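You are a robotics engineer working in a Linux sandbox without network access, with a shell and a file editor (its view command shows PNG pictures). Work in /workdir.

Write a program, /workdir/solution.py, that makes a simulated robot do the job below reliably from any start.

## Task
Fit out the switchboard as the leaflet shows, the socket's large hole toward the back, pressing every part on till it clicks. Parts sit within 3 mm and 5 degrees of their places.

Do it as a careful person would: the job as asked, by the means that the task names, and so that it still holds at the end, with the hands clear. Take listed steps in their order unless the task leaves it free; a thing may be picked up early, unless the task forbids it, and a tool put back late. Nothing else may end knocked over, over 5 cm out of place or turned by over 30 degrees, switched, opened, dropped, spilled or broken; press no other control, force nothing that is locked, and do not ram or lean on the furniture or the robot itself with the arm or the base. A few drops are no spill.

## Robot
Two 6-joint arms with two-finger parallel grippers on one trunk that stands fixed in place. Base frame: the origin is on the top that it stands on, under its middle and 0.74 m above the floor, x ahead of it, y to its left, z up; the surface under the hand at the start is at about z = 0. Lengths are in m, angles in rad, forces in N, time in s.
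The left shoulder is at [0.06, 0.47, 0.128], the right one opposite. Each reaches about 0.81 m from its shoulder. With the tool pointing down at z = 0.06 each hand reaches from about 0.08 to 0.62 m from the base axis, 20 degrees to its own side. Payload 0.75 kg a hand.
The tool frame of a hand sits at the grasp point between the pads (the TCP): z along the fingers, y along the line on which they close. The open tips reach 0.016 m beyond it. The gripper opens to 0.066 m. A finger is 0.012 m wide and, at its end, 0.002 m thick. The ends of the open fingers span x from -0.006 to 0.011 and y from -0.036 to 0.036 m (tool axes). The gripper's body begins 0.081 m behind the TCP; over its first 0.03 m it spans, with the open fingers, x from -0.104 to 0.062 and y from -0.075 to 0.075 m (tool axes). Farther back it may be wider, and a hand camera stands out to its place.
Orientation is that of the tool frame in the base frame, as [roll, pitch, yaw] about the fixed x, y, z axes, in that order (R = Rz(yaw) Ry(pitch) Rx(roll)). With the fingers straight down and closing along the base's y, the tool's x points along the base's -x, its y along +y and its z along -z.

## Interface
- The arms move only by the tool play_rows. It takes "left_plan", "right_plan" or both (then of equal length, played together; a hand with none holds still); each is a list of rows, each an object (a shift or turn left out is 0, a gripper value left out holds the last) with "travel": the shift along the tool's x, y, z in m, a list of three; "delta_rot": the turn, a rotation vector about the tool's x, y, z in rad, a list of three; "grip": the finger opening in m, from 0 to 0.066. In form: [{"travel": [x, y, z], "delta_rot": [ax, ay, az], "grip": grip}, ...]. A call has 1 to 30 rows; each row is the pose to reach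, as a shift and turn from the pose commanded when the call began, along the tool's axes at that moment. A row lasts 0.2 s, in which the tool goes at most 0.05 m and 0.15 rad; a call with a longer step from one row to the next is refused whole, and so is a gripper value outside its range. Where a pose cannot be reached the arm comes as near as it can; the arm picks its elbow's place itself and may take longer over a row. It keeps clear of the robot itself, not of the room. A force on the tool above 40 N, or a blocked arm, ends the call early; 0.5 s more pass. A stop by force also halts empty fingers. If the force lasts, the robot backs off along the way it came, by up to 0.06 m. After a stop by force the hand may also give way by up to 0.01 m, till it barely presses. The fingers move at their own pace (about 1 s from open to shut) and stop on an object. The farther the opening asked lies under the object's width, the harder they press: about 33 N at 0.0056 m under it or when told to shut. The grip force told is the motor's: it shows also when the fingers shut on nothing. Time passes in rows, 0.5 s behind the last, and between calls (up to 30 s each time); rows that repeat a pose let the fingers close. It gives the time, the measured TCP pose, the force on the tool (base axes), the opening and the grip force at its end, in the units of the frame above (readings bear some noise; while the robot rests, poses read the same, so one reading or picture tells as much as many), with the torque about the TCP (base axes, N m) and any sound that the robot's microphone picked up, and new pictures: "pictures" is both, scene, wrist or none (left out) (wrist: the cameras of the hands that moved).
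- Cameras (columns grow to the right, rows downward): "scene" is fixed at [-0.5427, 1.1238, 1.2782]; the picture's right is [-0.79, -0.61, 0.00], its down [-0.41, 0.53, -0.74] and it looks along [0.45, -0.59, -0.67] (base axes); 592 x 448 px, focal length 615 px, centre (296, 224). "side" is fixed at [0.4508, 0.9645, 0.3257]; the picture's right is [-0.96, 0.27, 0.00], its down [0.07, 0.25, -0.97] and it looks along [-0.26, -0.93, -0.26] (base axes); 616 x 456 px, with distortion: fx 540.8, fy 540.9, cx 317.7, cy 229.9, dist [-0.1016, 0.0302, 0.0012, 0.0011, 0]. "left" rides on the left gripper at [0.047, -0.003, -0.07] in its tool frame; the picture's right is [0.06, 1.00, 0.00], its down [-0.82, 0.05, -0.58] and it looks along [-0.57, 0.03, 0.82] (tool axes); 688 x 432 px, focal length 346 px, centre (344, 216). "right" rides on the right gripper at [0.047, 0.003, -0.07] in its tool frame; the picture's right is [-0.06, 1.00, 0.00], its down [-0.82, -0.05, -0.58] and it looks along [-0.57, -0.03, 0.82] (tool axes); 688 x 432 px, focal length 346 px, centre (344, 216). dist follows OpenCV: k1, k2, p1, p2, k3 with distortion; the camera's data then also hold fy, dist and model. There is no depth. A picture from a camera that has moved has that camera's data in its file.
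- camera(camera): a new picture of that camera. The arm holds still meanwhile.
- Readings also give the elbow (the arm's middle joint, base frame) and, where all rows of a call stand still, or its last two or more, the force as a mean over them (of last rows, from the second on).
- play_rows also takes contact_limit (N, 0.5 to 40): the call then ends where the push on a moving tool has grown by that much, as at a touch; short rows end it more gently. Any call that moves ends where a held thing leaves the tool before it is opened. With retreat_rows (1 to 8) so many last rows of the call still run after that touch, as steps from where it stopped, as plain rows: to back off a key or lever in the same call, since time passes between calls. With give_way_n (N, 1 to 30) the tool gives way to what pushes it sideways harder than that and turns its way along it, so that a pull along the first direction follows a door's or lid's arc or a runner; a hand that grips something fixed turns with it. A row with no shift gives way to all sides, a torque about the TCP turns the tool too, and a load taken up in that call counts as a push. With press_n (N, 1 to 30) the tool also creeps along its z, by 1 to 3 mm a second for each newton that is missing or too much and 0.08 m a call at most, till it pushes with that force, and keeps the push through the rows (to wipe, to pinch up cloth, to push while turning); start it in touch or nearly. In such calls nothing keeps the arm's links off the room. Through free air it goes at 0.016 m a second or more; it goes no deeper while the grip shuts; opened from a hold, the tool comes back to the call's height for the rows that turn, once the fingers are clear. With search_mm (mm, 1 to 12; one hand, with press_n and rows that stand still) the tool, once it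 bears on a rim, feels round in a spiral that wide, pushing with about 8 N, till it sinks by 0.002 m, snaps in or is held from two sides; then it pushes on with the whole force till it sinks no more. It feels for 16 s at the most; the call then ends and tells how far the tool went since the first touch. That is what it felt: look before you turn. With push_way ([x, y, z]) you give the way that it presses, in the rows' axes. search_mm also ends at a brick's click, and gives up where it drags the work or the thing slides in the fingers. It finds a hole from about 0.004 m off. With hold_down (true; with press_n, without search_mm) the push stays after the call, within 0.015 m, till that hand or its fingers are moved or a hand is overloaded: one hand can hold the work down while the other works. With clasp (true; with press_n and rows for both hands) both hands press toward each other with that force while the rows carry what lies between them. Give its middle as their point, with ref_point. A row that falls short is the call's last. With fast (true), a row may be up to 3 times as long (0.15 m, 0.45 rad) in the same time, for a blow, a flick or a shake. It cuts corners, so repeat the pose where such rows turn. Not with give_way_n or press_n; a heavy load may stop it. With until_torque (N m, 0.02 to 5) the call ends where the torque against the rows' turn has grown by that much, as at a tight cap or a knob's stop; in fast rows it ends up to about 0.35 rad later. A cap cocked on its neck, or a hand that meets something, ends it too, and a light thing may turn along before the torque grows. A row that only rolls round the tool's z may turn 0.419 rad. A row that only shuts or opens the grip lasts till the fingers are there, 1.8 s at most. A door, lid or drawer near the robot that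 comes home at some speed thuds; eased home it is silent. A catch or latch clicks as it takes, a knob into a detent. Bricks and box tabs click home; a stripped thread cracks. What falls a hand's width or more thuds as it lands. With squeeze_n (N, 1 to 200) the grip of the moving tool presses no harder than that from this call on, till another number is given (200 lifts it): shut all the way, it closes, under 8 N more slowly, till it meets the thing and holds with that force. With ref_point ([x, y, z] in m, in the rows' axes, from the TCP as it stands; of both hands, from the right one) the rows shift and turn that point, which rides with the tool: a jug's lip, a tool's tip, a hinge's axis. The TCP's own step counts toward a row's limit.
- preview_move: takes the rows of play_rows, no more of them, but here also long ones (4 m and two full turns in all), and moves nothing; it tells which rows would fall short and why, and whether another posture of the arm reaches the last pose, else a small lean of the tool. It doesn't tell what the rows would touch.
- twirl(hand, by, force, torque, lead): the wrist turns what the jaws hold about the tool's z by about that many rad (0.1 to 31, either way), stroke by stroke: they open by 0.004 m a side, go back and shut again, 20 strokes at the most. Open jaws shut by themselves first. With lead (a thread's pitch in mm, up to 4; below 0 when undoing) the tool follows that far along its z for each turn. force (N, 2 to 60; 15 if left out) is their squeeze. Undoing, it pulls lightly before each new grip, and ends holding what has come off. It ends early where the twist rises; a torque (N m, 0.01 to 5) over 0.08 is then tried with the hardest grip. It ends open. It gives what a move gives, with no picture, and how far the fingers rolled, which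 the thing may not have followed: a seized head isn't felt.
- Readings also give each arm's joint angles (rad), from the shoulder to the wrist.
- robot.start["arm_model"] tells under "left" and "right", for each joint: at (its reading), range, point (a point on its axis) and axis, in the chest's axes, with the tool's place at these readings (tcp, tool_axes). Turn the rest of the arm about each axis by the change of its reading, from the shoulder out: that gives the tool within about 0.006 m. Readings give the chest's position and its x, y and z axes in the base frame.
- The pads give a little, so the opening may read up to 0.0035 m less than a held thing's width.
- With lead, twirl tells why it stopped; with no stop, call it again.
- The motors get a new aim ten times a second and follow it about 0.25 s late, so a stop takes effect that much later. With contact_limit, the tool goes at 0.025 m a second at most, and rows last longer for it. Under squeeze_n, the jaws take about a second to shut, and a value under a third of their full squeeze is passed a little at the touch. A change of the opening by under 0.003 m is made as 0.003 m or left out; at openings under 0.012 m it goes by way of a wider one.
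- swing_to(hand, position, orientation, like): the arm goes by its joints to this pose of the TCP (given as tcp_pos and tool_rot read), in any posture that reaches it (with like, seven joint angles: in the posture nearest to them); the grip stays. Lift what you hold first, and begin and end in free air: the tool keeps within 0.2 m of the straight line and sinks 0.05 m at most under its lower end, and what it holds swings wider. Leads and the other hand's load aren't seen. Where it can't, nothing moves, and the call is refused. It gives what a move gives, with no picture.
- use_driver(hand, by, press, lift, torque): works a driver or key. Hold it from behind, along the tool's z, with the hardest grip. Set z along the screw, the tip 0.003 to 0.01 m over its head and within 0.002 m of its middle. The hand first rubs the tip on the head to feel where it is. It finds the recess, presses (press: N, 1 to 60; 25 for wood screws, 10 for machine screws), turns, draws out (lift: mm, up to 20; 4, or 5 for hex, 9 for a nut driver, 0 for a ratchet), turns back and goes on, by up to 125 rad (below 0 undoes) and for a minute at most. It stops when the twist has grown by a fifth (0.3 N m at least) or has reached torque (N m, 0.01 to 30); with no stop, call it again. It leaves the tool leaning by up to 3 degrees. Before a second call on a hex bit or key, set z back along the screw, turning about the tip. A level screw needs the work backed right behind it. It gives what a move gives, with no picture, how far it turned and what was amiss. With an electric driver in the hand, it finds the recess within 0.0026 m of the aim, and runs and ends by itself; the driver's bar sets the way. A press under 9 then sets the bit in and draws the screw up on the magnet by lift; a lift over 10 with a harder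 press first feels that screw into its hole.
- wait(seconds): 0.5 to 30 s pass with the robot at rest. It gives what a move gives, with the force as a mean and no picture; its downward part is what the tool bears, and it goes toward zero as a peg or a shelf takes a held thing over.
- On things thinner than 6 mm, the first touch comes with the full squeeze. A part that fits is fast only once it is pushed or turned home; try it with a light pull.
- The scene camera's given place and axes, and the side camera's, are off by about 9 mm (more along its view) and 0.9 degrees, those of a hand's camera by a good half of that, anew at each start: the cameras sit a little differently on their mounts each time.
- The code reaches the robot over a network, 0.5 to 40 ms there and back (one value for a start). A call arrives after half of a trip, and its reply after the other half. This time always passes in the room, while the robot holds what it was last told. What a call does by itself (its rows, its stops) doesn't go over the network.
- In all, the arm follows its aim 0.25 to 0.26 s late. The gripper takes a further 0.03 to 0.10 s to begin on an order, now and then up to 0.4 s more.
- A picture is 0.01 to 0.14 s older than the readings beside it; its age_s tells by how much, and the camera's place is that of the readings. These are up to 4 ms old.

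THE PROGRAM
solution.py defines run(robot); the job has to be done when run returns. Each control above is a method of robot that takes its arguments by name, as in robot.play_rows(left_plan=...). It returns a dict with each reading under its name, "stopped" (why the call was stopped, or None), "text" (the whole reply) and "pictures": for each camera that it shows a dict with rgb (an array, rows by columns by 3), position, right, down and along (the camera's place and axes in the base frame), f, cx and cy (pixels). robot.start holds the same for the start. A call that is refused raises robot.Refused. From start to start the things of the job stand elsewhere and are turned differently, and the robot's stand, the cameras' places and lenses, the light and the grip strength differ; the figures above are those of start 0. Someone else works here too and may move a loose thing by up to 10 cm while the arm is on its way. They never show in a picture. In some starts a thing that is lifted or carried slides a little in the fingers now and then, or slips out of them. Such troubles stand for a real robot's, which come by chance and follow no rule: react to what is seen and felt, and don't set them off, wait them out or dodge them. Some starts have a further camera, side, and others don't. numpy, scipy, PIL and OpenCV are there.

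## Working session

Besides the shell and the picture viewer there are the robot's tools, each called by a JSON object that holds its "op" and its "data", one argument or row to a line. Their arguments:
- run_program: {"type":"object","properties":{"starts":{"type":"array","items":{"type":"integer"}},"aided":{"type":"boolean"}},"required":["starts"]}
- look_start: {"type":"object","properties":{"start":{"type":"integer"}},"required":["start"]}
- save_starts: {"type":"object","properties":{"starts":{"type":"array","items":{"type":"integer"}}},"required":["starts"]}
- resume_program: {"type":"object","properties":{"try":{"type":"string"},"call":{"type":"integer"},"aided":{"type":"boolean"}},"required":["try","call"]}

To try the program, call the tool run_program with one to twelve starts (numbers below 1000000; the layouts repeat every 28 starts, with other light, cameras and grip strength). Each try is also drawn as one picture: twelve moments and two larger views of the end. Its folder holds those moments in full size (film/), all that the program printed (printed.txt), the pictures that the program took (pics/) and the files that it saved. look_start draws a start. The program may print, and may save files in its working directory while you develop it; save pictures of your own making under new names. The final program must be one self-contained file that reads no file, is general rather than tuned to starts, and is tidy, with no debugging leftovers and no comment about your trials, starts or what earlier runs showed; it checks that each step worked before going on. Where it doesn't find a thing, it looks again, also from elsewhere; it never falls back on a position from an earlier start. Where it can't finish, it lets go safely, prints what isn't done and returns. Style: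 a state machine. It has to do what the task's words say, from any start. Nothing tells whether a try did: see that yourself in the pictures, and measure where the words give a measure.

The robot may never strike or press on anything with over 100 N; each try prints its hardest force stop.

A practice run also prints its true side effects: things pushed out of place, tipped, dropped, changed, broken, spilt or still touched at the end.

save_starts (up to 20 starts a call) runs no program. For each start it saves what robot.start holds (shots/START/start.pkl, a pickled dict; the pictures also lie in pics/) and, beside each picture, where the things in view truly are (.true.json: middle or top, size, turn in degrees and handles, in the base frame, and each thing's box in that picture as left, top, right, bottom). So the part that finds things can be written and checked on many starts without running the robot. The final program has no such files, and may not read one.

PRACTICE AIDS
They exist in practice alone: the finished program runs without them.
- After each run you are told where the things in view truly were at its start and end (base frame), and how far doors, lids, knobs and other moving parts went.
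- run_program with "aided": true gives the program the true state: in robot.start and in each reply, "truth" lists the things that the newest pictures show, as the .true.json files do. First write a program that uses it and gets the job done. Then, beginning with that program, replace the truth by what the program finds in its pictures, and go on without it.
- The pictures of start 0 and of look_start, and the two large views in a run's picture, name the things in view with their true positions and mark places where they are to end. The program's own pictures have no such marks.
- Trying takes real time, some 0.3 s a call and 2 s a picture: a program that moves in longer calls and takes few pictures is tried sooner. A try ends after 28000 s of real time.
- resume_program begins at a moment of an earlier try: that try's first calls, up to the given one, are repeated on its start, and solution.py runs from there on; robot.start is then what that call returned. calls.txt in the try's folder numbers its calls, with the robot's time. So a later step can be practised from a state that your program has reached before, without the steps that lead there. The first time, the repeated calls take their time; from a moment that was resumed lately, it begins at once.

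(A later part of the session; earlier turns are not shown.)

```bash
cd /workdir/dev; cat src/40_model.py src/50_arm.py
```

```text
# ---------------------------------------------------------------- the arm's geometry

LINKS = ((-Z, (0, 0, 0)), (Y, (60, 0, 300)), (Y, (0, 0, 300)), (-Z, (0, 0, 0)), (Y, (0, 0, 0)), (-Z, (0, 0, 200)))
WIDE = 66.0   # the gripper's full opening
TIP = 16.8    # how far the fingertips reach beyond the TCP
# Three edges of a finger in the tool frame, y counted from the finger's inner face, and their outward side.
FINGER_EDGES = (((6.03, -0.11, 16.84), (-1.6, -0.17, 16.77), (0, -1, 1)),
                ((8.32, 2.18, 16.0), (15.56, 17.92, -20.0), (1, 0, 1)),
                ((-1.6, -0.17, 16.77), (-22.38, 5.67, -40.0), (0, -1, 0)))
HAND_BODY = np.vstack([lattice((*low, 12), (*high, 12), pitch) for low, high, pitch in (
    ((-24, -75, -105), (24, 75, -60), 25), ((-106, -28, -150), (-20, 28, -95), 30),
    ((20, -25, -110), (64, 25, -72), 25), ((-35, -35, -230), (35, 35, -140), 45))])


def link_frames(shoulder, q):
    """The frames of the six joints and of the tool."""
    frames, T = [], pose(shoulder)
    for (axis, link), angle in zip(LINKS, q):
        frames.append(T @ turn(axis * angle))
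        T = frames[-1] @ pose(link)
    return frames + [T]


def joints_for(shoulder, T):
    """The joint angles, elbow up, for a tool pose; None if it is out of reach."""
    x, y, z = (T[:3, 3] - 200 * T[:3, 2] - shoulder).tolist()
    out, upper, bend = math.hypot(x, y), math.hypot(60, 300), math.atan2(60, 300)
    cosine = (upper ** 2 + out ** 2 + z ** 2 - 300 ** 2) / (2 * upper * math.hypot(out, z))
    if abs(cosine) > 1:
        return None
    way, lean = math.atan2(y, x), math.atan2(out, z) - math.acos(cosine)
    fore = math.atan2(out - upper * math.sin(lean), z - upper * math.cos(lean))
    a, b, c, d = math.cos(way), math.sin(way), math.cos(fore), math.sin(fore)
    R = np.dot(((a * c, b * c, -d), (-b, a, 0), (a * d, b * d, c)), T[:3, :3]).tolist()
    return np.array([-way, lean - bend, fore - lean + bend, -math.atan2(R[1][2], R[0][2]),
                     math.acos(min(max(R[2][2], -1), 1)), -math.atan2(R[2][1], -R[2][0])])


def gravity_torques(q):
    """Roughly what the arm's own weight puts on each joint, in N m."""
    frames = link_frames((0, 0, 0), q)
    at = np.array([T[:3, 3] for T in frames]) / 1000
    masses = (((at[1] + at[2]) / 2, 0.8, 2), ((at[2] + at[4]) / 2, 0.7, 3), (0.55 * at[4] + 0.45 * at[6], 0.7, 6))
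    axes = np.array([T[:3, :3] @ axis for T, (axis, _) in zip(frames, LINKS)])
    return sum(9.81 * kg * (np.cross(Z, centre - at[:6]) * axes).sum(1) * (np.arange(6) < joints)
               for centre, kg, joints in masses)


def finger_edges(opening):
    return [(np.array(a) * (1, side, 1) + Y * side * opening / 2, np.array(b) * (1, side, 1) + Y * side * opening / 2,
             np.array(out) * (1, side, 1)) for side in (-1, 1) for a, b, out in FINGER_EDGES]


def cover_fingers(view, tool, opening):
    finger = ((8.5, 0, 17), (-2, -0.3, 17), (-26, 6.5, -50), (8.5, 3, 17), (15.6, 18, -20), (0, 40, -40))
    behind = ((15.6, 18, -20), (-26, 6.5, -50), (15.6, 120, -20), (-26, 120, -50))
    for side, outline in itertools.product((-1, 1), (finger, behind)):
        view.cover(carry(tool, np.array(outline) * (1, side, 1) + Y * side * opening / 2))


def find_mount(pictures, openings, mount, cast):
    """The camera's true pose on the hand, told by where the pictures show the fingers."""
    views = [View(picture, np.eye(4), cast) for picture in pictures]
    fingers, tool = Shape(), inv(mount)
    for a, b, out in finger_edges(np.mean(openings)):
        a, b = carry(tool, np.array([a, b]))
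        fingers.lines.append((a, b, unit(-a), tool[:3, :3] @ out, 0.0, 'black', True))
    points, normals, _ = edge_spots(fingers, np.eye(4), views[0], 12)
    shifts = np.array(list(itertools.product(np.arange(-15, 15.1), np.arange(-15, 15.1), range(-24, 25, 3))))
    pixels = views[0].pixels(points + shifts[:, None])
    light = np.log(np.mean([cv2.blur(view.rgb.max(2), (3, 3)) for view in views], axis=0) + 12)
    inside, outside = (ndimage.map_coordinates(light, (pixels + k * normals).T[::-1], order=0, mode='nearest')
                       for k in (-4, 4))
    T = pose(shifts[np.clip(outside - inside, -1, 0.8).sum(0).argmax()])
    T, met = fit_edges(fingers, T, views, (5, 5, 5, 0.6, 0.6, 0.6), 8)
    return mount @ inv(T), met


USUAL_ERRORS = np.array([0, 0, 0, 0, 0, 0, 0.3, 2.5, 4]) / 1000


def misreading(q, errors):
    """How far the joints truly are from their readings: errors[:6], and a sag of errors[6:] per N m."""
    return errors[:6] + np.r_[0, errors[6:9], errors[8], 0] * gravity_torques(q)


def true_tool(shoulder, q, errors):
    return link_frames(shoulder, q + misreading(q, errors))[-1]


def find_joint_errors(shoulders, sightings):
    """Each arm's errors under which all sightings (arm's number, joint angles, box in the tool frame)
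    show one level box. Gives them with the worst disagreement left; above 3 it is not to be trusted."""
    spread = np.array([20, 10, 15, 50, 30, 40, 1, 2, 2]) / 1000

    def misses(x):
        box, errors = pose((x[0], x[1], BOX_HEIGHT), rot(Z * x[2])), x[3:].reshape(-1, 9)
        seen = np.array([gap(box, true_tool(shoulders[k], q, errors[k]) @ T) for k, q, T in sightings])
        return np.r_[(seen * (1, 1, 1, 150, 150, 150)).ravel() / 0.4, ((errors - USUAL_ERRORS) / spread).ravel()]

    k, q, T = sightings[0]
    first = true_tool(shoulders[k], q, USUAL_ERRORS) @ T
    fit = least_squares(misses, np.r_[first[:2, 3], heading(first), np.tile(USUAL_ERRORS, len(shoulders))], x_scale='jac')
    return fit.x[3:].reshape(-1, 9), abs(fit.fun).max() / 2


@cache
def hand_points(opening):
    """Points all over the hand, in the tool frame; a fourth column holds the margin that each needs."""
    points = []
    for z in (TIP, 12, 6, -2, -10, -20, -32, -45):
        back, front, thick, margin = (np.interp(z, (-45, -20, TIP), values) for values in
                                      ((-24, -15, -1.6), (24, 15.6, 7.5), (28, 18, 2.4), (8, 4, 0)))
        for x, y in lattice((back, opening / 2), (front, opening / 2 + thick), 12):
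            points += [(x, y, z, margin), (x, -y, z, margin)]
    return np.vstack([points, HAND_BODY])


# ---------------------------------------------------------------- one arm

class Trouble(Exception):
    """A step did not work out."""


def down(yaw, pitch=0.0):
    """Tool axes with the fingers down; a pitch turns the hand camera toward straight down."""
    return rot(Z * yaw) @ rot(Y * (np.pi + pitch))


def joint_lag(q):
    """How far a command has to lead each joint to hold it, and how much more to move it."""
    torque = gravity_torques(q)
    return (-np.array([0, 2.9, 3.2, 5, 5, 0]) * torque / 1000,
            np.array([2.5, 3.5 + 1.75 * abs(torque[1]), 8.5, 4, 5, 3.5]) / 1000)


class Arm:
    """Moves one arm to true poses in spite of its misreading, sagging and sticking joints.
    It keeps the joint angles as read (q) and as commanded (aim)."""

    def __init__(self, robot, name):
        start = robot.start
        self.robot, self.name = robot, name
        self.shoulder = (np.array(start['arm_model'][name]['point'][1]) + start['chest position']) * 1000
        self.side = 1 if name == 'left' else -1
        self.errors = USUAL_ERRORS
        self.clicked = False
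        self.note(start)
        self.aim = self.q
        picture = start['pictures'][name]
        axes = Rotation.from_matrix(np.array([picture[key] for key in ('right', 'down', 'along')]).T).as_matrix()
        self.mount = inv(self.as_read(self.q)) @ pose(np.array(picture['position']) * 1000, axes)
        self.cast = colour_cast([picture])

    def note(self, reply):
        axes = Rotation.from_euler('xyz', reply[self.name + '_tool_rot']).as_matrix()
        q = joints_for(self.shoulder, pose(np.array(reply[self.name + '_tcp_pos']) * 1000, axes))
        self.q = self.q if q is None else q
        self.opening = reply[self.name + '_opening'] * 1000
        self.force = np.array(reply[self.name + '_wrist_force'])
        self.clicked |= any(sound in str(reply.get('heard')) for sound in ('snap', 'click'))
        if reply.get('heard'): log('   heard', reply['heard'])  # dev

    def as_read(self, q):
        return link_frames(self.shoulder, q)[-1]

    def tool_at(self, q):
        return true_tool(self.shoulder, q, self.errors)

    @property
    def tool(self):
        return self.tool_at(self.q)

    def bearing(self, point):
        return np.arctan2(point[1] - self.shoulder[1], point[0] - self.shoulder[0])

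    def room(self, q):
        """How far a posture is from the joints' limits, and from swinging the elbow out beside the robot."""
        q = q.tolist()
        overhang = -300 * math.sin(q[1]) * math.sin(q[0]) * self.side + 46 * abs(math.cos(q[0]))
        return min((128 - overhang) / 150, 2 * (1.2 - q[1]), (q[2] - 0.35) / 2, 1.9 - abs(q[3]),
                   q[4] - 0.3, 2.18 - q[4], 3.0 - abs(q[5]))

    def room_at(self, T):
        q = joints_for(self.shoulder, T)
        return -1 if q is None else self.room(q - self.errors[:6])

    def joints(self, T):
        """The joint readings at which the tool truly is at T."""
        if self.room_at(T) < -0.02:
            raise Trouble(f'the {self.name} arm does not reach there')
        q = joints_for(self.shoulder, T)
        return q - misreading(q, self.errors)

    def drawn_in(self, q, share):
        """A posture on the way from q to one with the hand upright, high and at an easy distance."""
        easy = joints_for(self.shoulder, pose(self.shoulder + (300, 0, 110), down(0)))
        return q + share * (np.r_[q[0], easy[1:5], q[5]] - q)

    def route(self, start, end, pace=30):
        """Joint angles from start to end, about `pace` mm apart, the tool's height changing evenly."""
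        first, last = self.as_read(start), self.as_read(end)
        swing = abs(end - start)
        count = int(max(swing @ (600, 600, 500, 200, 200, 0) / 50, np.linalg.norm(gap(first, last)[:3]) / pace,
                        (swing[[0, 3, 4, 5]].sum() + abs((end - start)[1:3].sum())) / 0.125)) + 1
        steps = []
        for share in np.arange(1, count + 1) / count:
            q = start + (end - start) * share
            T = self.as_read(q)
            T[2, 3] = first[2, 3] + (last[2, 3] - first[2, 3]) * share
            level = joints_for(self.shoulder, T)
            steps.append(q if level is None or level[2] < 0.35 or self.room(level) < min(self.room(q), 0) else level)
        return steps

    def play(self, aims, grip=None):
        """Commands these joint angles, with rows in between where they lie far apart."""
        poses = [self.as_read(self.aim)]
        for aim in aims:
            step = gap(poses[-1], self.as_read(aim))
            count = int(max(np.linalg.norm(step[:3]) / 48, np.linalg.norm(step[3:]) / 0.145)) + 1
            poses += [moved(poses[-1], *(step * (k + 1) / count).reshape(2, 3)) for k in range(count)]
        fingers = {} if grip is None else {'grip': min(grip, WIDE) / 1000}
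        for first in range(0, len(poses) - 1, 30):
            steps = [inv(poses[first]) @ T for T in poses[first + 1:first + 31]]
            rows = [{'travel': (T[:3, 3] / 1000).tolist(), 'delta_rot': rotvec(T[:3, :3]).tolist(), **fingers}
                    for T in steps]
            reply = self.robot.play_rows(**{self.name + '_plan': rows})
            self.note(reply)
            if reply['stopped'] or 'out of reach' in reply['text']:
                log('   STOP', reply['stopped'], reply['text'][:400])  # dev
                self.aim = self.q
                raise Trouble(f'the {self.name} arm was stopped')
        self.aim = aims[-1]

    def follow(self, path, grip=None):
        """Leads the joints along a path, each command ahead of it by what the joint lags."""
        hold, slip = joint_lag(self.q)
        aims, reached, lead = [], self.q, np.clip(self.aim - self.q - hold, -2 * slip, 2 * slip)
        for q in path:
            hold, slip = joint_lag(q)
            way = np.sign(q - reached) * (abs(q - reached) > 0.0012)
            stiff = (way * lead > slip) & (abs(q - self.q) < 0.015)
            lead, reached = np.where((way == 0) | stiff, lead, way * slip), np.where(way == 0, reached, q)
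            aims.append(reached + hold + lead)
        before = (self.q, self.aim)  # dev
        self.play(aims + aims[-1:], grip)
        moves(self.name, *before, path, aims, self.q)  # dev

    def go(self, T, within=np.inf, pace=30, grip=None):
        """Moves the tool to a pose nearby, and corrects it a few times if it isn't within so many mm."""
        for _ in range(4):
            self.follow(self.route(self.q, self.joints(T), pace), grip)
            miss = gap(self.tool, T)
            if np.linalg.norm(miss * (1, 1, 0.4, 0, 0, 0)) < within:
                break

    def rise(self, height, pace=15):
        """Straight up as far as the arm can, to that much at most."""
        for share in (1, 0.75, 0.5, 0.25):
            if self.room_at(moved(self.tool, Z * height * share)) > -0.02:
                return self.go(moved(self.tool, Z * height * share), pace=pace)

    def push(self, shift):
        """Shifts the command alone: against something, each mm gives about 1.3 N."""
        aim = joints_for(self.shoulder, moved(self.as_read(self.aim), shift))
        if aim is None:
            raise Trouble(f'the {self.name} arm does not reach there')
        self.play([aim] * 2)

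    @property
    def strain(self):
        """How far the command lies below the tool, beyond what it takes to move it."""
        return self.as_read(self.q + joint_lag(self.q)[0])[2, 3] - self.as_read(self.aim)[2, 3]

    def relax(self):
        self.play([self.q + joint_lag(self.q)[0]] * 2)

    def grip(self, opening):
        self.play([self.aim] * 2, opening)

    def reset_aim(self):
        """Makes the commanded pose known again; the hand has to be in free air."""
        aim = self.q + joint_lag(self.q)[0]
        T = self.as_read(aim)
        self.note(self.robot.swing_to(hand=self.name, position=(T[:3, 3] / 1000).tolist(),
                                      orientation=Rotation.from_matrix(T[:3, :3]).as_euler('xyz').tolist()))
        self.aim = aim

    def picture(self):
        return self.robot.camera(camera=self.name)['pictures'][self.name]

    def view(self):
        view = View(self.picture(), self.tool @ self.mount, self.cast)
        cover_fingers(view, self.tool, self.opening)
        return view

    def viewpoints(self, point, distance, yaw, pitch):
        """Tool poses whose camera has a point at that distance, clear of the fingers; the nearest
        to the given yaw and pitch first."""
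        changes = itertools.product(range(-180, 180, 15), range(-40, 41, 5))
        for more_yaw, more_pitch in sorted(changes, key=lambda c: np.hypot(c[0] / 3, c[1])):
            axes = down(yaw + more_yaw * DEG, pitch + more_pitch * DEG)
            T = pose(point - axes @ (self.mount[:3, 3] + distance * (rot(-Y * 18 * DEG) @ Z)), axes)
            if self.room_at(T) > 0.03:
                yield T
```

```bash
cd /workdir/dev; cat src/60_bench.py src/70_plan.py
```

```text
# ---------------------------------------------------------------- the table and what is on it

CELL = 5
MAP = np.dstack([*np.mgrid[0:621:CELL, -620:621:CELL], np.full((125, 249), 3)])   # points on the table
GROUND_HEIGHTS = (0, 6)   # of the table, and of the boards on it
SHEET = Shape().block(rect(100, 420, 50), 0, 282, 'white')   # the leaflet's stand, from the middle of its foot
SHEET_LEAN = turn(Y * 20 * DEG)
BREADTH = 600             # the hands stay within this of the robot's middle


class Obstacles:
    """Tells how near the hand comes to shapes at their poses, to the table and to the robot's own body."""

    def __init__(self, things, pillars):
        blocks = [(T @ pose((low + high) / 2), (high - low) / 2) for shape, T in things for low, high in shape.bounds]
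        self.poses, self.halves = (np.array(column) for column in zip(*blocks))
        self.spans = (abs(self.poses[:, :3, :3]) * self.halves[:, None]).sum(2)
        self.pillars = pillars

    def distances(self, points):
        """From each point to the nearest thing; beyond 40 mm it is not told exactly."""
        middles = self.poses[:, :3, 3]
        near = ((middles - self.spans < points.max(0) + 40) & (middles + self.spans > points.min(0) - 40)).all(1)
        local = (points - middles[near, None]) @ self.poses[near, :3, :3]
        x, y, z = points.T
        return np.min([(abs(local) - self.halves[near, None]).max(2).min(0, initial=40), BREADTH - abs(y),
                       *(np.maximum(np.hypot(x - a, y - b) - radius, z - top) for a, b, radius, top in self.pillars)], 0)

    def clearance(self, tool, points):
        """The least distance that the points (in the tool frame) keep beyond their margins."""
        world, margins = carry(tool, points[:, :3]), points[:, 3]
        return (np.minimum(self.distances(world), world[:, 2] + 4 - margins / 3) - margins).min()


class Bench:
    """What is known of the box, the loose parts, the leaflet and the bare ground between them."""

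    def __init__(self, shoulders):
        self.pillars = [(0, 0, 35, 500)] + [(x, y, 88, 170) for x, y, _ in shoulders]
        self.box = pose((270, 0, BOX_HEIGHT), rot(-Z * np.pi / 2))   # where the search for it begins
        self.sheet = pose((390, 0, 0)) @ SHEET_LEAN                  # kept clear of until it is seen
        self.done = []
        self.loose = []
        self.fallen = set()   # kinds that may lie in any way
        self.ground = np.full((2, *MAP.shape[:2]), np.nan)

    @property
    def board(self):
        return board(tuple(self.done))

    @property
    def level_box(self):
        return pose((*self.box[:2, 3], BOX_HEIGHT), rot(Z * heading(self.box)))

    @property
    def missing(self):
        return [kind for step, (kind, _) in enumerate(LEAFLET) if step not in self.done]

    @property
    def ways(self):
        return ways_to_lie(self.missing, self.fallen)

    def obstacles(self, parts=True, but=None):
        loose = [(SHAPES[part.kind], part.T) for part in self.loose if parts and part is not but]
        return Obstacles([(self.board, self.level_box), (SHEET, self.sheet)] + loose, self.pillars)

    def map_ground(self, view):
        points = MAP.reshape(-1, 3)
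        pixels = view.pixels(points)
        seen = view.sees(pixels) & (np.linalg.norm(points - view.camera[:3, 3], axis=1) < 480)
        columns, rows = pixels[seen].round().astype(int).T
        new, known = view.likeness[:2, rows, columns], self.ground.reshape(2, -1)
        known[:, seen] = np.where(np.isnan(known[:, seen]), new, (known[:, seen] + new) / 2)

    def find_sheet(self):
        """Finds the leaflet as the long straight-edged patch that hides the table behind the box."""
        bare, best = np.nan_to_num(self.ground.sum(0) - 0.5).astype(np.float32), 0.1
        around = np.dstack(np.mgrid[-260:261:CELL, -260:261:CELL])
        for yaw in np.arange(-24, 25, 2) * DEG:
            x, y = (around @ rot(Z * yaw)[:2, :2]).transpose(2, 0, 1)
            weights = ((abs(x) < 40) & (abs(y) < 240)) * np.where((x > 0) & (abs(y) < 210), -1, 1)
            scores = cv2.filter2D(bare, -1, (weights / abs(weights).sum()).astype(np.float32),
                                  borderType=cv2.BORDER_CONSTANT) * (MAP[..., 0] > 330)
            if scores.max() > best:
                best, (x, y, _) = scores.max(), MAP.reshape(-1, 3)[scores.argmax()]
                self.sheet = pose((x, y, 0), rot(Z * yaw)) @ SHEET_LEAN
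        log('   sheet', self.sheet[:2, 3], heading(self.sheet) / DEG, best)  # dev

    def masked(self, view):
        """The view with the box, the leaflet and the robot's feet left out."""
        view.cover_shape(self.board, self.level_box)
        view.cover(carry(self.sheet, raised(rect(1, 430), 0, 150)))
        for x, y, radius, _ in self.pillars:
            view.cover(raised(disc(2 * radius + 20, x, y), 0, 10))
            view.cover(raised(disc(radius + 35, x, y), 0, 120))
        return view

    def take_stock(self, views, centre=None, radius=np.inf):
        """Brings the list of loose parts up to date, as far as the views show the table round a point."""
        fixed = self.obstacles(parts=False)

        def within(point):
            on_table = 20 < point[0] < 540 and fixed.distances(raised(point[None], 10))[0] > 3
            return on_table and (centre is None or apart(point, centre) < radius)

        def gone(part):
            pieces = SHAPES[part.kind].bounds
            for view in views:
                pixels = view.pixels(carry(part.T, np.vstack([lattice(*piece, 8) for piece in pieces])))
                columns, rows = pixels[view.sees(pixels)].round().astype(int).T
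                if len(rows) > 0.6 * len(pixels) and view.ground[rows, columns].mean() > 0.7:
                    return True
            return False

        found = [part for view in views for part in find_parts(view, self.ways, within)]
        self.loose = distinct(found + [part for part in self.loose if not gone(part)])

    def free_places(self, but):
        """Points on flat, bare ground, each with how far that reaches round it; the roomiest first."""
        points = MAP.reshape(-1, 3) * (1, 1, 3)
        clear = (self.obstacles(but=but).distances(points) > 3).reshape(MAP.shape[:2])
        bare = [ndimage.median_filter(np.nan_to_num(ground), 3) > 0.55 for ground in self.ground]
        rooms = np.array([ndimage.distance_transform_edt(np.pad(one & clear, 1))[1:-1, 1:-1] * CELL for one in bare])
        room = rooms.max(0) * (MAP[..., 0] > 90) * (MAP[..., 0] < 390) * (abs(MAP[..., 1]) < 420)
        for x, y, _, _ in self.pillars[1:]:
            room *= np.hypot(MAP[..., 0] - x, MAP[..., 1] - y) > 240
        places = []
        while room.max() >= 35 and len(places) < 14:
            at = np.unravel_index(room.argmax(), room.shape)
            places.append((np.array([*MAP[at][:2], GROUND_HEIGHTS[rooms[:, at[0], at[1]].argmax()]]), room[at]))
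            room[np.linalg.norm(MAP - MAP[at], axis=2) < 65] = 0
        return places


# ---------------------------------------------------------------- choosing grips

@dataclass
class Grasp:
    T: np.ndarray     # the tool in the part's frame
    width: float
    cost: float       # how poor a hold it is
    seating: float    # and how poor for seating the part


def seating_cost(kind, T):
    """A part is seated with the fingers at its ends and the hand nearly straight over it."""
    lean = np.arccos(np.clip(-T[2, 2], -1, 1))
    return (lean / (12 * DEG)) ** 2 if lean < 27 * DEG and (kind == 'knob' or abs(T[1, 1]) > 0.9) else np.inf


@cache
def grasps_for(kind):
    """The grips on a part's face piece, from all sides; in need, also from face to back."""
    shape = SHAPES[kind]
    low, high = shape.bounds[0 if kind in ('knob', 'frame') else 1]
    level, grasps = high[2] / 2, []
    if kind == 'knob':
        ways = [(pose(Z * level, rot(Z * spin * DEG)), shape.size[1], 0) for spin in range(0, 180, 30)]
    else:
        ways = [(pose(Z * level), shape.size[1], 0)]
    if kind not in ('knob', 'frame'):
        ways += [(pose(Z * level, rot(Z * np.pi / 2)), shape.size[0], 3),
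                 (pose(shape.middle, rot(X * np.pi / 2)), shape.size[2], 6)]
    for (centre, width, cost), flip, pitch in itertools.product(ways, (0, np.pi), np.arange(-180, 180, 7.5) * DEG):
        depth = 0.4 * level - 3 * abs(np.sin(pitch)) if abs(pitch) < 27 * DEG and not cost else 4.0
        T = centre @ pose(axes=down(flip, pitch)) @ pose((-2.2, 0, depth - TIP))
        grasps.append(Grasp(T, width, cost, seating_cost(kind, T)))
    return grasps


def clamped(hold, grasp):
    """A part's pose in the tool frame once the fingers have centred and squared it."""
    ideal = inv(grasp.T)
    miss = gap(ideal, hold)
    return moved(ideal, miss[:3] * (1, 0, 1), miss[3:] * (0, 1, 0))


def turns_alike(kind):
    """The turns about its face's normal after which a part looks the same."""
    return np.arange(0, 360, {'socket': 360, 'knob': 15}.get(kind, 180)) * DEG


class Planner:
    """Finds the cheapest series of moves that takes a part to its seat. Where one move can't do it,
    the part is set down on the way: to stand it up, to turn it, or for the other hand."""

    EXTRA_MOVE = 12

    def __init__(self, bench, arms, part, step, shunned):
        self.bench, self.arms, self.part, self.shunned = bench, arms, part, shunned
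        self.grasps = grasps_for(part.kind)
        self.pointing = np.array([grasp.T[:3, 2] for grasp in self.grasps])
        self.obstacles = bench.obstacles(but=part)
        self.seats = [spun(bench.level_box @ LEAFLET[step][1], angle) for angle in turns_alike(part.kind)]

    def cost(self, arm, T, grasp):
        """What it costs to have the hand at a part that stands at T."""
        tool = T @ grasp.T
        if -tool[2, 2] < np.cos(56 * DEG) or apart(T[:, 3], arm.shoulder) > 740:
            return np.inf
        room = min(arm.room_at(tool), arm.room_at(moved(tool, Z * 45)) + 0.02)
        clear = self.obstacles.clearance(tool, hand_points(grasp.width + 6)) if room > 0.03 else -np.inf
        if clear < -1.5:
            return np.inf
        failures = sum(name == arm.name and np.linalg.norm(gap(tool, other) * (1, 1, 1, 100, 100, 100)) < 30
                       for name, other in self.shunned)
        return (np.arccos(min(-tool[2, 2], 1)) / (30 * DEG)) ** 2 + 0.3 / room + 5 * np.exp(-clear / 3) + 5 * failures

    def costs(self, T):
        costs = np.full((len(self.arms), len(self.grasps)), np.inf)
        for k in np.flatnonzero(self.pointing @ T[2, :3] < -0.5):
            costs[:, k] = [self.cost(arm, T, self.grasps[k]) + self.grasps[k].cost for arm in self.arms]
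        return costs

    def seating(self, arm, grasp):
        """The cost of seating the part out of this grip, and the way round to do it."""
        if np.isinf(grasp.seating):
            return np.inf, None
        return min(((self.cost(arm, T, grasp) + grasp.seating, T) for T in self.seats), key=lambda way: way[0])

    @cached_property
    def finishing(self):
        return np.array([[self.seating(arm, grasp)[0] for grasp in self.grasps] for arm in self.arms])

    @cached_property
    def stages(self):
        """Poses to set the part down in, the costs of all grips there, and the cost from there to the end."""
        kind = self.part.kind
        shape, rests = SHAPES[kind], [np.eye(3)]
        if tilt(self.part.T) > 45 * DEG and kind != 'frame':
            rests.append(rot(Y * (90 if kind in ('knob', 'carrier') else 84) * DEG))
        poses = []
        for (place, room), rest in itertools.product(self.bench.free_places(self.part), rests):
            for yaw in range(0, 30 if kind == 'knob' and rest[2, 2] > 0.9 else 360, 30):
                R = rot(Z * yaw * DEG) @ rest
                if room > np.linalg.norm(shape.size[:2]) / 2 * (0.7 if kind == 'frame' else 1) + 8:
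                    poses.append(pose(place - np.r_[R[:2] @ shape.middle, (shape.corners @ R[2]).min()], R))
        costs = np.array([self.costs(T) for T in poses]).reshape(-1, *self.finishing.shape)
        onward = self.finishing
        for _ in range(3):
            rest = (costs + onward).min((1, 2), initial=np.inf) + self.EXTRA_MOVE
            onward = np.minimum(self.finishing, (costs + rest[:, None, None]).min(0, initial=np.inf))
        return poses, onward, rest

    def first_grip(self):
        """The arm and the grasp to begin with."""
        here = self.costs(self.part.T)
        total = here + self.finishing
        if total.min() > self.EXTRA_MOVE + 6:
            total = here + self.stages[1]
        if np.isinf(total.min()):
            raise Trouble(f'no grip on the {self.part.kind} leads to its place')
        arm, grasp = np.unravel_index(total.argmin(), total.shape)
        log('   plan cost %.1f (here %.1f, direct %.1f)' % (total.min(), here[arm, grasp], (here + self.finishing).min()))  # dev
        return self.arms[arm], self.grasps[grasp]

    def destination(self, arm, grasp, may_seat=True):
        """Where to take the part that is held like this, and whether that is its seat."""
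        cost, seat = self.seating(arm, grasp) if may_seat else (np.inf, None)
        if cost > self.EXTRA_MOVE + 3:
            poses, _, rest = self.stages
            totals = [self.cost(arm, T, grasp) + min(onward, 1000) for T, onward in zip(poses, rest)]
            if min(totals, default=np.inf) < cost:
                return poses[np.argmin(totals)], False
        if np.isinf(cost):
            raise Trouble(f'there is no place to take the {self.part.kind} to')
        return seat, True
```

```bash
cd /workdir/dev; cat src/80_job.py
```

```text
# ---------------------------------------------------------------- the job

class State(Enum):
    CALIBRATE = auto()   # learn the hand cameras' mounts and the joints' errors; find the box
    SURVEY = auto()      # find the leaflet and the loose parts
    SEARCH = auto()      # look for one that has been moved or has fallen
    CHOOSE = auto()      # take up the leaflet's next step, with a part for it
    INSPECT = auto()     # look at that part from near by and plan the grip
    PICK = auto()        # grip it and lift it
    CARRY = auto()       # see how it sits in the fingers and decide where it goes
    SET_DOWN = auto()    # put it on the table for a better grip
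    ALIGN = auto()       # hold it over its seat and see where the box is
    INSERT = auto()      # lower it till it has entered
    PRESS = auto()       # push till it clicks, and let go
    VERIFY = auto()      # see that it sits
    RECOVER = auto()     # after trouble: put down what is held and get clear
    FINISH = auto()      # take the hands away and report


# How high over its seat a part first meets what takes it, and how low it has to get to be in.
ENTRY = {'knob': (8.4, 5.2), 'carrier': (8.0, 7.2), 'frame': (10.0, 6.8)}
MODULE_ENTRY = (15.0, 11.9)
MAX_SETBACKS = 12     # for one step


class Fitter:
    """The state machine: each state is a method that gives the next state, or raises Trouble."""

    def __init__(self, robot):
        self.robot = robot
        self.arms = [Arm(robot, name) for name in ('left', 'right')]
        self.bench = Bench([arm.shoulder for arm in self.arms])
        self.random = np.random.default_rng(0)
        self.arm = self.arms[0]     # the one at work
        self.calibrated = False
        self.step = 0
        self.setbacks = self.surveys = self.pecks = 0
        self.shunned = []           # grips that have failed
        self.part = self.planner = self.grasp = self.goal = None
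        self.trail = None           # where a part was last before it went missing
        self.hold = None            # the held part's pose in the tool frame
        self.may_seat = True        # out of the present grip
        self.width = 0.0            # and the opening at which the fingers stopped on it

    def run(self, state=State.CALIBRATE):
        while state:
            checkpoint(self, state)  # dev
            try:
                state = getattr(self, state.name.lower())()
            except (Trouble, self.robot.Refused) as trouble:
                print(f'step {self.step + 1}: {trouble}')
                log('TROUBLE', trouble)  # dev
                self.setbacks += 1
                state = State.RECOVER if self.setbacks <= MAX_SETBACKS else State.FINISH

    # ------------------------------------------------------------ moving about

    def body(self):
        """The points of the hand at work and of what it holds."""
        points = hand_points(round(self.arm.opening))
        if self.hold is None:
            return points
        corners = SHAPES[self.part.kind].corners
        load = carry(self.hold, lattice(corners.min(0), corners.max(0), 20))
        return np.vstack([points, np.c_[load, np.full(len(load), 4)]])

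    def travel(self, goal, grip=None):
        """Takes the hand to a pose, drawing it in and up on the way as far as needed to keep clear."""
        arm, obstacles, points = self.arm, self.bench.obstacles(), self.body()
        start, end = arm.q, arm.joints(goal)
        wanted = min(20, *(obstacles.clearance(arm.tool_at(q), points) - 2 for q in (start, end)))
        best, least = None, min(0, wanted) - 1e-3
        for first, second in sorted(itertools.product((0, 0.2, 0.5, 1), repeat=2), key=sum):
            stops = [start, arm.drawn_in(start, first), arm.drawn_in(end, second), end]
            path = [q for a, b in zip(stops, stops[1:]) if (a != b).any() for q in arm.route(a, b)] or [end]
            if min(map(arm.room, path)) > min(0, arm.room(start), arm.room(end)) - 0.03:
                clear = min(obstacles.clearance(arm.tool_at(q), points) for q in path)
                if clear > least:
                    best, least = path, clear
                if clear >= wanted:
                    break
        if best is None:
            raise Trouble(f'the {arm.name} hand finds no clear way')
        arm.follow(best, grip)

    def park(self):
        arm = self.arm
        self.travel(pose(arm.shoulder + (280, -40 * arm.side, 110), down(0)), None if self.hold is not None else WIDE)

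    def use(self, arm):
        if arm is not self.arm:
            self.park()
            self.arm = arm

    def look_at(self, point, distance, yaw=None, pitch=10 * DEG):
        arm, obstacles, points = self.arm, self.bench.obstacles(), self.body()
        for T in arm.viewpoints(point, distance, arm.bearing(point) if yaw is None else yaw, pitch):
            if obstacles.clearance(T, points) > 12:
                self.travel(T, None if self.hold is not None else WIDE)
                return self.view()
        raise Trouble(f'the {arm.name} camera cannot be brought there')

    def view(self):
        view = self.arm.view()
        if self.hold is None and self.calibrated:
            self.bench.map_ground(view)
        return view

    def nearest_arm(self, point):
        return min(self.arms, key=lambda arm: apart(arm.shoulder, point))

    # ------------------------------------------------------------ getting to know the scene

    def calibrate(self):
        bench, sightings = self.bench, []
        for arm in self.arms:
            self.arm = arm
            arm.reset_aim()
            self.park()
            pictures = [arm.picture()]
            self.travel(pose((260, 250 * arm.side, 240), down(-20 * DEG * arm.side, 15 * DEG)))
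            pictures.append(arm.picture())
            arm.cast = colour_cast(pictures)
            arm.mount, met = find_mount(pictures, [arm.opening], arm.mount, arm.cast)
            log('   mount', arm.mount[:3, 3], met)  # dev
            self.park()
        for number, arm in enumerate(self.arms):
            self.use(arm)
            for distance, yaw, pitch in ((280, 0, 10), (260, 60, 20), (220, 30, 35), (200, 0, 0), (180, -90, 0), (200, -150, 10)):
                box = find_box(self.look_at(bench.box[:3, 3], distance, yaw * DEG * arm.side, pitch * DEG),
                               bench.level_box, bench.board)
                if box is not None:
                    bench.box = box
                    sightings.append((number, arm.q, inv(arm.tool) @ box))
                log('   box', None if box is None else box[:3, 3])  # dev
            if sum(k == number for k, _, _ in sightings) < 4:
                raise Trouble(f'the {arm.name} camera does not find the box')
        errors, worst = find_joint_errors([arm.shoulder for arm in self.arms], sightings)
        log('   errors', errors * 1e3, worst)  # dev
        if worst > 3:
            raise Trouble('the views of the box do not agree')
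        for arm, found in zip(self.arms, errors):
            arm.errors = found
        bench.box = self.arm.tool_at(sightings[-1][1]) @ sightings[-1][2]
        self.calibrated = True
        return State.SURVEY

    def survey(self):
        """Each further survey starts afresh and looks from other places."""
        bench, views = self.bench, []
        for arm in sorted(self.arms, key=lambda arm: arm is not self.arm):
            self.use(arm)
            for x, y in ((130, 110), (260, 190), (390, 130), (390, 390), (270, 410), (170, 310)):
                shift = self.random.uniform(-1, 1, 3) * (self.surveys > 0)
                point = np.array([x, y * arm.side, 0]) + shift * (35, 35, 0)
                views.append(self.look_at(point, 260, arm.bearing(point) * 0.5 + shift[2] * 50 * DEG, 18 * DEG))
        bench.find_sheet()
        bench.loose = []
        bench.take_stock([bench.masked(view) for view in views])
        log('   loose', *['%s(%d,%d t%d %.2f)' % (p.kind, *p.middle[:2], tilt(p.T) / DEG, p.share) for p in bench.loose])  # dev
        self.surveys += 1
        return State.CHOOSE

    def search(self):
        """Looks from three sides round the place where a part was last."""
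        bench, point = self.bench, self.trail * (1, 1, 0)
        self.trail = None
        self.use(self.nearest_arm(point))
        views = [self.look_at(point, 240, self.arm.bearing(point) + yaw * DEG, 15 * DEG) for yaw in (0, 100, -100)]
        bench.take_stock([bench.masked(view) for view in views], point, 170)
        log('   loose', *['%s(%d,%d t%d %.2f)' % (p.kind, *p.middle[:2], tilt(p.T) / DEG, p.share) for p in bench.loose])  # dev
        return State.CHOOSE

    def choose(self):
        """Of like parts the left one goes to the left seat, so that each hand works on its own side."""
        bench = self.bench
        if not bench.missing:
            return State.FINISH
        self.step = len(bench.done)
        kind = LEAFLET[self.step][0]
        seats = sorted((step for step in range(self.step, len(LEAFLET)) if LEAFLET[step][0] == kind),
                       key=lambda step: tuple(LEAFLET[step][1][:2, 3]))
        parts = sorted((part for part in bench.loose if part.kind == kind), key=lambda part: -part.share - part.met)
        if parts:
            parts = sorted(parts[:len(seats)], key=lambda part: -part.middle[1])
            self.part = parts[(min(seats.index(self.step), len(parts) - 1) + self.setbacks // 4) % len(parts)]
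            return State.INSPECT
        doubtful = [part for part in bench.loose if not part.met
                    and sum(other.kind == part.kind for other in bench.loose) > bench.missing.count(part.kind)]
        if doubtful:
            self.look_closely(max(doubtful, key=lambda part: part.score))
            return State.CHOOSE
        print(f'step {self.step + 1}: no {kind} is in sight')
        if self.setbacks >= 3:
            bench.fallen.add(kind)
        self.setbacks += 3
        return State.SURVEY if self.setbacks <= MAX_SETBACKS else State.FINISH

    def look_closely(self, seen):
        """Gives what a near view shows where this part was seen; None if there is nothing."""
        bench, point = self.bench, seen.middle
        self.use(self.nearest_arm(point))
        yaw = self.arm.bearing(point) + self.random.normal() * min(self.setbacks, 3) * 15 * DEG
        view = bench.masked(self.look_at(point, 200 if seen.kind == 'frame' else 160, yaw))
        bench.loose.remove(seen)
        ways = [way for way in bench.ways if (way[0] == 'frame') == (seen.kind == 'frame')]
        part = examine(view, point * (1, 1, 0) + Z * 3, ways, seen.kind)
        if part is None:
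            return None
        log('   close', part.kind, part.middle, 'tilt %.0f share %.2f met %.2f' % (tilt(part.T) / DEG, part.share, part.met), truth(part))  # dev
        view.cover_shape(SHAPES[part.kind], part.T)
        bench.take_stock([view], part.middle, 100)
        bench.loose = [other for other in bench.loose if not same_thing(part, other)] + [part]
        return part

    def inspect(self):
        seen = self.part
        self.part = self.look_closely(seen)
        if self.part is None or self.part.kind != seen.kind:
            self.trail = seen.middle
            raise Trouble(f'the {seen.kind} is not where it was seen')
        self.planner = Planner(self.bench, self.arms, self.part, self.step, self.shunned)
        arm, self.grasp = self.planner.first_grip()
        self.use(arm)
        return State.PICK

    # ------------------------------------------------------------ handling a part

    def opening_at(self, tool, width):
        """The opening that leaves the fingers the most room between the part and its neighbours."""
        obstacles = self.bench.obstacles(but=self.part)
        return max((min(width + spare, WIDE) for spare in (14, 11, 8, 6)), key=lambda opening: min(
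            obstacles.clearance(moved(tool, Z * 3), hand_points(opening)), (opening - width) / 2, 5))

    def pick(self):
        arm, part, grasp, shape = self.arm, self.part, self.grasp, SHAPES[self.part.kind]
        self.shunned.append((arm.name, part.T @ grasp.T))
        self.travel(moved(part.T @ grasp.T, Z * 45), WIDE)
        level = tilt(part.T) < 1.5 * DEG
        T, met = fit_edges(shape, part.T, [self.view()], (3, 3, 2, *[0.5 if level else 3] * 2, 0.1 if part.kind == 'knob' else 3))
        log('   second look', gap(part.T, T) * UNITS, '%.2f' % met)  # dev
        if met < 0.35:
            raise Trouble(f'the {part.kind} is no longer there')
        part.T, tool = T, T @ grasp.T
        opening = self.opening_at(tool, grasp.width)
        arm.go(moved(tool, Z * 25), grip=opening)
        arm.go(moved(tool, Z * 16), within=2.5, pace=6)
        arm.go(tool, within=1.8, pace=6)
        log('   at grasp', gap(tool, arm.tool) * UNITS, opening)  # dev
        if abs(gap(tool, arm.tool)[2]) > 4:
            raise Trouble(f'the fingers do not get down beside the {part.kind}')
        self.hold = clamped(inv(arm.tool) @ T, grasp)
        arm.grip(0)
        self.width = arm.opening
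        log('   width', self.width, grasp.width)  # dev
        if not -5 < arm.opening - grasp.width < 2:
            self.hold = None
            arm.grip(opening)
            raise Trouble(f'the fingers did not close on the {part.kind} as they should')
        self.bench.loose.remove(part)
        arm.rise(50, pace=10)
        self.shunned.pop()
        self.may_seat = True
        return State.CARRY

    def check_hold(self, leeway):
        """Sees again how the part sits in the fingers. Gives the view, with the part left out of it."""
        arm, shape = self.arm, SHAPES[self.part.kind]
        if arm.opening < self.width - 5:
            raise Trouble(f'the {self.part.kind} has left the fingers')
        view = self.view()
        view.screens = [(self.bench.board, self.bench.box)]
        T, met = fit_edges(shape, arm.tool @ self.hold, [view], leeway, 14, arm.tool[:3, :3])
        log('   hold', gap(self.hold, inv(arm.tool) @ T) * UNITS, '%.2f' % met)  # dev
        self.hold = inv(arm.tool) @ T
        view.screens = []
        view.cover_shape(shape, T)
        return view

    def carry(self):
        self.check_hold((2, 0.7, 1.5, 1, 6, 1))
        T = inv(self.hold)
        grasp = Grasp(T, self.grasp.width, 0, seating_cost(self.part.kind, T))
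        self.goal, is_seat = self.planner.destination(self.arm, grasp, self.may_seat)
        return State.ALIGN if is_seat else State.SET_DOWN

    def set_down(self):
        arm, tool = self.arm, self.goal @ inv(self.hold)
        self.travel(moved(tool, Z * 45))
        arm.go(moved(tool, Z * 8))
        arm.go(moved(tool, -Z * 2), pace=3)
        self.part.T, self.part.met = arm.tool @ self.hold, 0.0
        log('   put down', gap(self.goal, self.part.T) * UNITS, arm.force)  # dev
        self.bench.loose.append(self.part)
        self.let_go()
        return State.INSPECT

    def let_go(self):
        arm = self.arm
        arm.relax()
        self.hold = None
        arm.grip(self.width + 11)
        arm.go(moved(arm.tool, Z * 20), pace=7)
        arm.rise(30)

    # ------------------------------------------------------------ seating it

    @property
    def entry(self):
        return ENTRY.get(self.part.kind, MODULE_ENTRY)

    @property
    def seat(self):
        """The part's seat, turned the way that was chosen."""
        seat = pose(carry(self.bench.box, LEAFLET[self.step][1][:3, 3]), self.bench.level_box[:3, :3])
        return min((spun(seat, angle) for angle in turns_alike(self.part.kind)),
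                   key=lambda T: np.linalg.norm(gap(T, self.goal)[3:]))

    def over_seat(self, height, aside=(0, 0)):
        return moved(self.seat, self.bench.level_box[:3, :3] @ (*aside, height)) @ inv(self.hold)

    @property
    def offset(self):
        """The held part's place, counted from its seat in the box's axes."""
        return gap(self.seat, self.arm.tool @ self.hold)[:3] @ self.bench.level_box[:3, :3]

    def check_box(self, view):
        """Refines the box's pose; tells whether the view shows it about where it was."""
        bench = self.bench
        box, met = fit_edges(bench.board, bench.level_box, [view], (3, 3, 1, 0.4, 0.4, 1.5))
        log('   box', gap(bench.level_box, box) * UNITS, '%.2f' % met)  # dev
        if met > 0.6:
            bench.box = box
        return met > 0.6

    def refind_box(self):
        bench = self.bench
        self.arm.rise(50)
        for distance, yaw in ((260, 0), (300, 60), (300, -60)):
            point = bench.level_box[:3, 3]
            view = self.look_at(point, distance, self.arm.bearing(point) + yaw * DEG)
            if self.hold is not None:
                view.cover_shape(SHAPES[self.part.kind], self.arm.tool @ self.hold)
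            box = find_box(view, bench.level_box, bench.board)
            if box is not None:
                bench.box = box
                self.planner = Planner(bench, self.arms, self.part, self.step, self.shunned)
                return
        raise Trouble('the box is not in sight')

    def align(self):
        self.travel(self.over_seat(self.entry[0] + 35))
        if not self.check_box(self.check_hold((1, 0.5, 1, 1, 3, 1))):
            self.setbacks += 1
            self.refind_box()
            return State.CARRY
        self.pecks = 0
        self.arm.clicked = False
        return State.INSERT

    def insert(self):
        arm, (entry, entered) = self.arm, self.entry
        arm.go(self.over_seat(entry + 14), pace=8)
        if not self.check_box(self.check_hold((1, 0.5, 1, 1, 3, 1))):
            raise Trouble('the box is not where it was')
        aside = self.random.normal(size=2) * 0.15 * min(self.pecks, 6)
        arm.go(self.over_seat(entry + 9, aside), pace=3)
        arm.go(self.over_seat(entry + 4, aside), pace=3)
        before = gap(self.seat, arm.tool @ self.hold) * UNITS  # dev
        arm.go(self.over_seat(entry - 5, aside), pace=2)
        log('   peck', aside, self.offset, 'from', before, arm.force)  # dev
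        if self.offset[2] < entered:
            return State.PRESS
        arm.go(moved(arm.tool, Z * 8), pace=4)
        self.pecks += 1
        if self.pecks > 12:
            raise Trouble(f'the {self.part.kind} does not enter')
        return State.INSERT

    def press(self):
        arm = self.arm
        if self.offset[2] > 7:
            arm.go(self.over_seat(3, self.offset[:2] / 2), pace=3)
        while not arm.clicked and arm.strain < 36 and arm.force[2] < 32:
            arm.push(-Z * 3)
            log('   push', self.offset, 'strain %.1f' % arm.strain, arm.force)  # dev
            if self.offset[2] < -8:
                break
        if not arm.clicked:
            raise Trouble(f'the {self.part.kind} does not click')
        self.let_go()
        return State.VERIFY

    def verify(self):
        bench = self.bench
        self.arm.grip(WIDE)
        view = self.view()
        bench.done.append(self.step)
        self.check_box(view)
        seat = self.seat
        view.screens = [(board(tuple(bench.done[:-1])), bench.box)]
        T, met = fit_edges(SHAPES[self.part.kind], seat, [view], (1, 1, 3, 1, 1, 1))
        log('   seated', gap(seat, T) * UNITS, '%.2f' % met, truth(Sighting(self.part.kind, seat, 0, 0)))  # dev
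        self.part, self.setbacks, self.shunned = None, 0, []
        return State.CHOOSE

    # ------------------------------------------------------------ trouble, and the end

    def recover(self):
        arm, place = self.arm, self.arm.tool[:3, 3]
        arm.rise(50, pace=8)
        arm.reset_aim()
        if not self.calibrated:
            return State.CALIBRATE
        if self.hold is not None:
            if arm.opening > self.width - 5:
                self.may_seat = False
                return State.CARRY
            self.hold, self.trail = None, place
            self.bench.fallen.add(self.part.kind)
            log('   LOST at', place)  # dev
        return State.CHOOSE if self.trail is None else State.SEARCH

    def finish(self):
        self.arm.rise(50)
        self.park()
        print('not done: ' + ', '.join(self.bench.missing) if self.bench.missing else 'the switchboard is fitted out')


def run(robot):
    Fitter(robot).run()
```

```bash
cd /workdir/dev; cat lib.py data.py v1.py q7.py
```

```text
import glob,os,pickle,sys,time
def log(*a): pass
_d=os.path.dirname(os.path.abspath(__file__))
for _f in sorted(glob.glob(_d+'/src/*.py')): exec(compile(open(_f).read(),_f,'exec'),globals())
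np.set_printoptions(suppress=True,linewidth=200,precision=2)
def draw(view,items,sc=2,im=None):
    if im is None:
        im=view.rgb[:,:,::-1].copy();im[view.blind>0]=im[view.blind>0]*.6+(40,0,40)
        im=cv2.resize(im.astype(np.uint8),None,fx=sc,fy=sc,interpolation=cv2.INTER_CUBIC)
    for S,T,txt in items:
        P=edge_spots(S,T,view,2)[0]
        for q in view.pixels(P): cv2.circle(im,tuple(((q+.5)*sc-.5).round().astype(int)),0,(255,0,255),-1)
        if txt: cv2.putText(im,txt,tuple((view.pixels(T[:3,3])*sc+(-30,-14*sc)).astype(int)),0,.45,(0,255,255),1)
    return im
def grid(ims,cols,out='/tmp/a.png'):
    h=max(i.shape[0] for i in ims);w=max(i.shape[1] for i in ims)
    ims=[cv2.copyMakeBorder(i,0,h-i.shape[0],0,w-i.shape[1],0) for i in ims]
    while len(ims)%cols: ims.append(np.zeros_like(ims[0]))
    cv2.imwrite(out,np.vstack([np.hstack(ims[i:i+cols]) for i in range(0,len(ims),cols)]))
NAMES={'red main switch':'main','white switch module':'switch','green bell push':'bell','orange neon indicator':'neon','black fuse base':'base','grey fan regulator':'regulator','three pin socket module':'socket','black regulator knob':'knob','china fuse carrier':'carrier','gold cover frame':'frame'}

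BOX=board(())
from lib import *
def campose(p): return pose(np.array(p['position'])*1e3,Rotation.from_matrix(np.array([p['right'],p['down'],p['along']]).T).as_matrix())
def toolpose(r,h): return pose(np.array(r[h+'_tcp_pos'])*1e3,Rotation.from_euler('xyz',r[h+'_tool_rot']).as_matrix())
def shoulder(st,h): return (np.array(st['arm_model'][h]['point'][1])+st['chest position'])*1e3
def boxtruth(st):
    b=[t for t in st['truth'] if t['name']=='switchboard box'][0]
    return pose(np.array(b['centre'])*1e3+(0,0,19),rot([0,0,np.radians(b['yaw'])]))
def views(sel=None):
    CAL=pickle.load(open('/tmp/cal.pkl','rb'));cur=None
    for (f,h),(sh,M,cast,e,S) in CAL.items():
        if f!=cur: log=pickle.load(open(f,'rb'));cur=f
        st=log[0][2];W=boxtruth(st);G=np.eye(4)
        if S:
            B=true_tool(sh,S[0][0],e)@S[0][1];a=np.arctan2(*(W[:3,3]-sh)[1::-1])-np.arctan2(*(B[:3,3]-sh)[1::-1])
            e=e.copy();e[0]-=a
        for i,(n,k,r) in enumerate(log):
            if h not in r.get('pictures',{}) or i==0 or r[h+'_opening']<.06 or ('21' in f and i>54) or (sel and not sel(f,h,i)): continue
            tool=true_tool(sh,joints_for(sh,toolpose(r,h)),e);v=View(r['pictures'][h],tool@M,cast);cover_fingers(v,tool,r[h+'_opening']*1e3)
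            v.tag=f'{f[12:-8]}{h[0]}{i}';v.truth=[t for t in r.get('truth',[]) if t['name'] in NAMES];v.box=W;v.tool=tool;v.cal=bool(S)
            yield v
def mkview(o):
    v=View(dict(rgb=o['rgb'],f=345.9,cx=344,cy=216),o['cam'],o['cast']);v.blind=o['blind'].astype(np.uint8);return v
def crop(v,S,T,txt='',n=250):
    u=v.pixels(carry(T,S.corners));c=(u.min(0)+u.max(0))/2;k=n/(np.ptp(u,axis=0).max()*1.2)
    M=np.array([[k,0,n/2-k*c[0]],[0,k,n/2-k*c[1]]]);im=cv2.warpAffine((255*(v.rgb[:,:,::-1]/255)**.75).astype(np.uint8),M,(n,n),flags=cv2.INTER_CUBIC)
    P=edge_spots(S,T,v,4/k)[0]
    for q in v.pixels(P)@M[:,:2].T+M[:,2]: cv2.circle(im,tuple(q.round().astype(int)),0,(255,0,255),-1)
    cv2.putText(im,txt,(2,12),0,.42,(0,255,255));return im
def readlog(f,pics=True):
    out=[]
    with open(f if f.endswith('.pkl') else glob.glob('/workdir/runs/%s*'%f)[0]+'/log.pkl','rb') as h:
        while True:
            try: n,k,r=pickle.load(h)
            except (EOFError,pickle.UnpicklingError): return out
            if pics:
                for p in r.get('pictures',{}).values(): p['rgb']=cv2.imdecode(p['rgb'],1)
            out.append((n,k,r))

def state(run,call):
    """The latest checkpoint at or before a call."""
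    d=glob.glob('/workdir/runs/%s*'%run)[0];fs=sorted(glob.glob(d+'/states/*.pkl'),key=lambda f:(int(os.path.basename(f).split('_')[0]),os.path.getmtime(f)))
    return pickle.load(open([f for f in fs if int(os.path.basename(f).split('_')[0])<=call][-1],'rb'))
_logs={}
def getlog(run):
    if run not in _logs: _logs[run]={r['call']:(n,k,r) for n,k,r in readlog(run,False)}
    return _logs[run]
def reading(run,call):
    L=getlog(run)
    while 'left_tcp_pos' not in L[call][2]: call-=1
    return L[call][2]
def getview(run,call,after=True):
    n,k,r=getlog(run)[call];h=k['camera'];s=state(run,call);a=Arm.__new__(Arm);vars(a).update(s['arms'][h=='right']);a.note(reading(run,call))
    p=dict(r['pictures'][h]);p['rgb']=cv2.imdecode(p['rgb'],1);a.picture=lambda:p;v=a.view();v.arm=a;v.s=s;v.truth=r.get('truth');return v
from data import *
run=sys.argv[1];ims=[]
for c in map(int,sys.argv[2:]):
    v=getview(run,c);s=state(run,c+1);b=s['bench'];B=board(tuple(b['done']));items=[];H=s['f']['hold']
    if H is not None:
        S=SHAPES[s['part']['kind']];v.screens=[(B,b['box'])];im=draw(v,[(S,v.arm.tool@H,'')],1.4);v.screens=[];v.cover_shape(S,v.arm.tool@H)
    else: im=draw(v,[(SHAPES[p['kind']],p['T'],p['kind']) for p in s['loose']],1.4)
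    im=draw(v,[(B,b['box'],'')],1.4,im);cv2.putText(im,str(c),(5,20),0,.7,(0,255,255));ims.append(im)
grid(ims,2)
from data import *
import collections
O=pickle.load(open('/tmp/close.pkl','rb'));rng=np.random.default_rng(1);C=collections.Counter();t0=time.time();ims=[]
def log(*a): global LAST;LAST=a
import lib;lib.log=log
for n,o in enumerate(O[int(sys.argv[1])::2]):
    v=mkview(o);k=o['k'];c=carry(o['T'],SHAPES[k].middle)
    p=examine(v,np.r_[c[:2]+rng.normal(size=2)*3,3],[w for w in ways_to_lie(SHAPES,()) if (w[0]=='frame')==(k=='frame')],None)
    ok=p is not None and p.kind==k and apart(p.middle,c)<8;dt=p and abs(tilt(p.T)/DEG-o['t']['tilt'])
    C[k,'ok' if ok and dt<8 else 'tilt' if ok else p and p.kind]+=1
    if not(ok and dt<8): print(n,k,o['t']['tilt'],p and round(apart(p.middle,c)),LAST[1]);ims.append(crop(v,SHAPES[p.kind if p else k],p.T if p else o['T'],'%d %s>%s'%(n,k,p and p.kind)))
print(sorted(C.items(),key=str),time.time()-t0)
if ims: grid(ims,7,'/tmp/b%s.png'%sys.argv[1])
```

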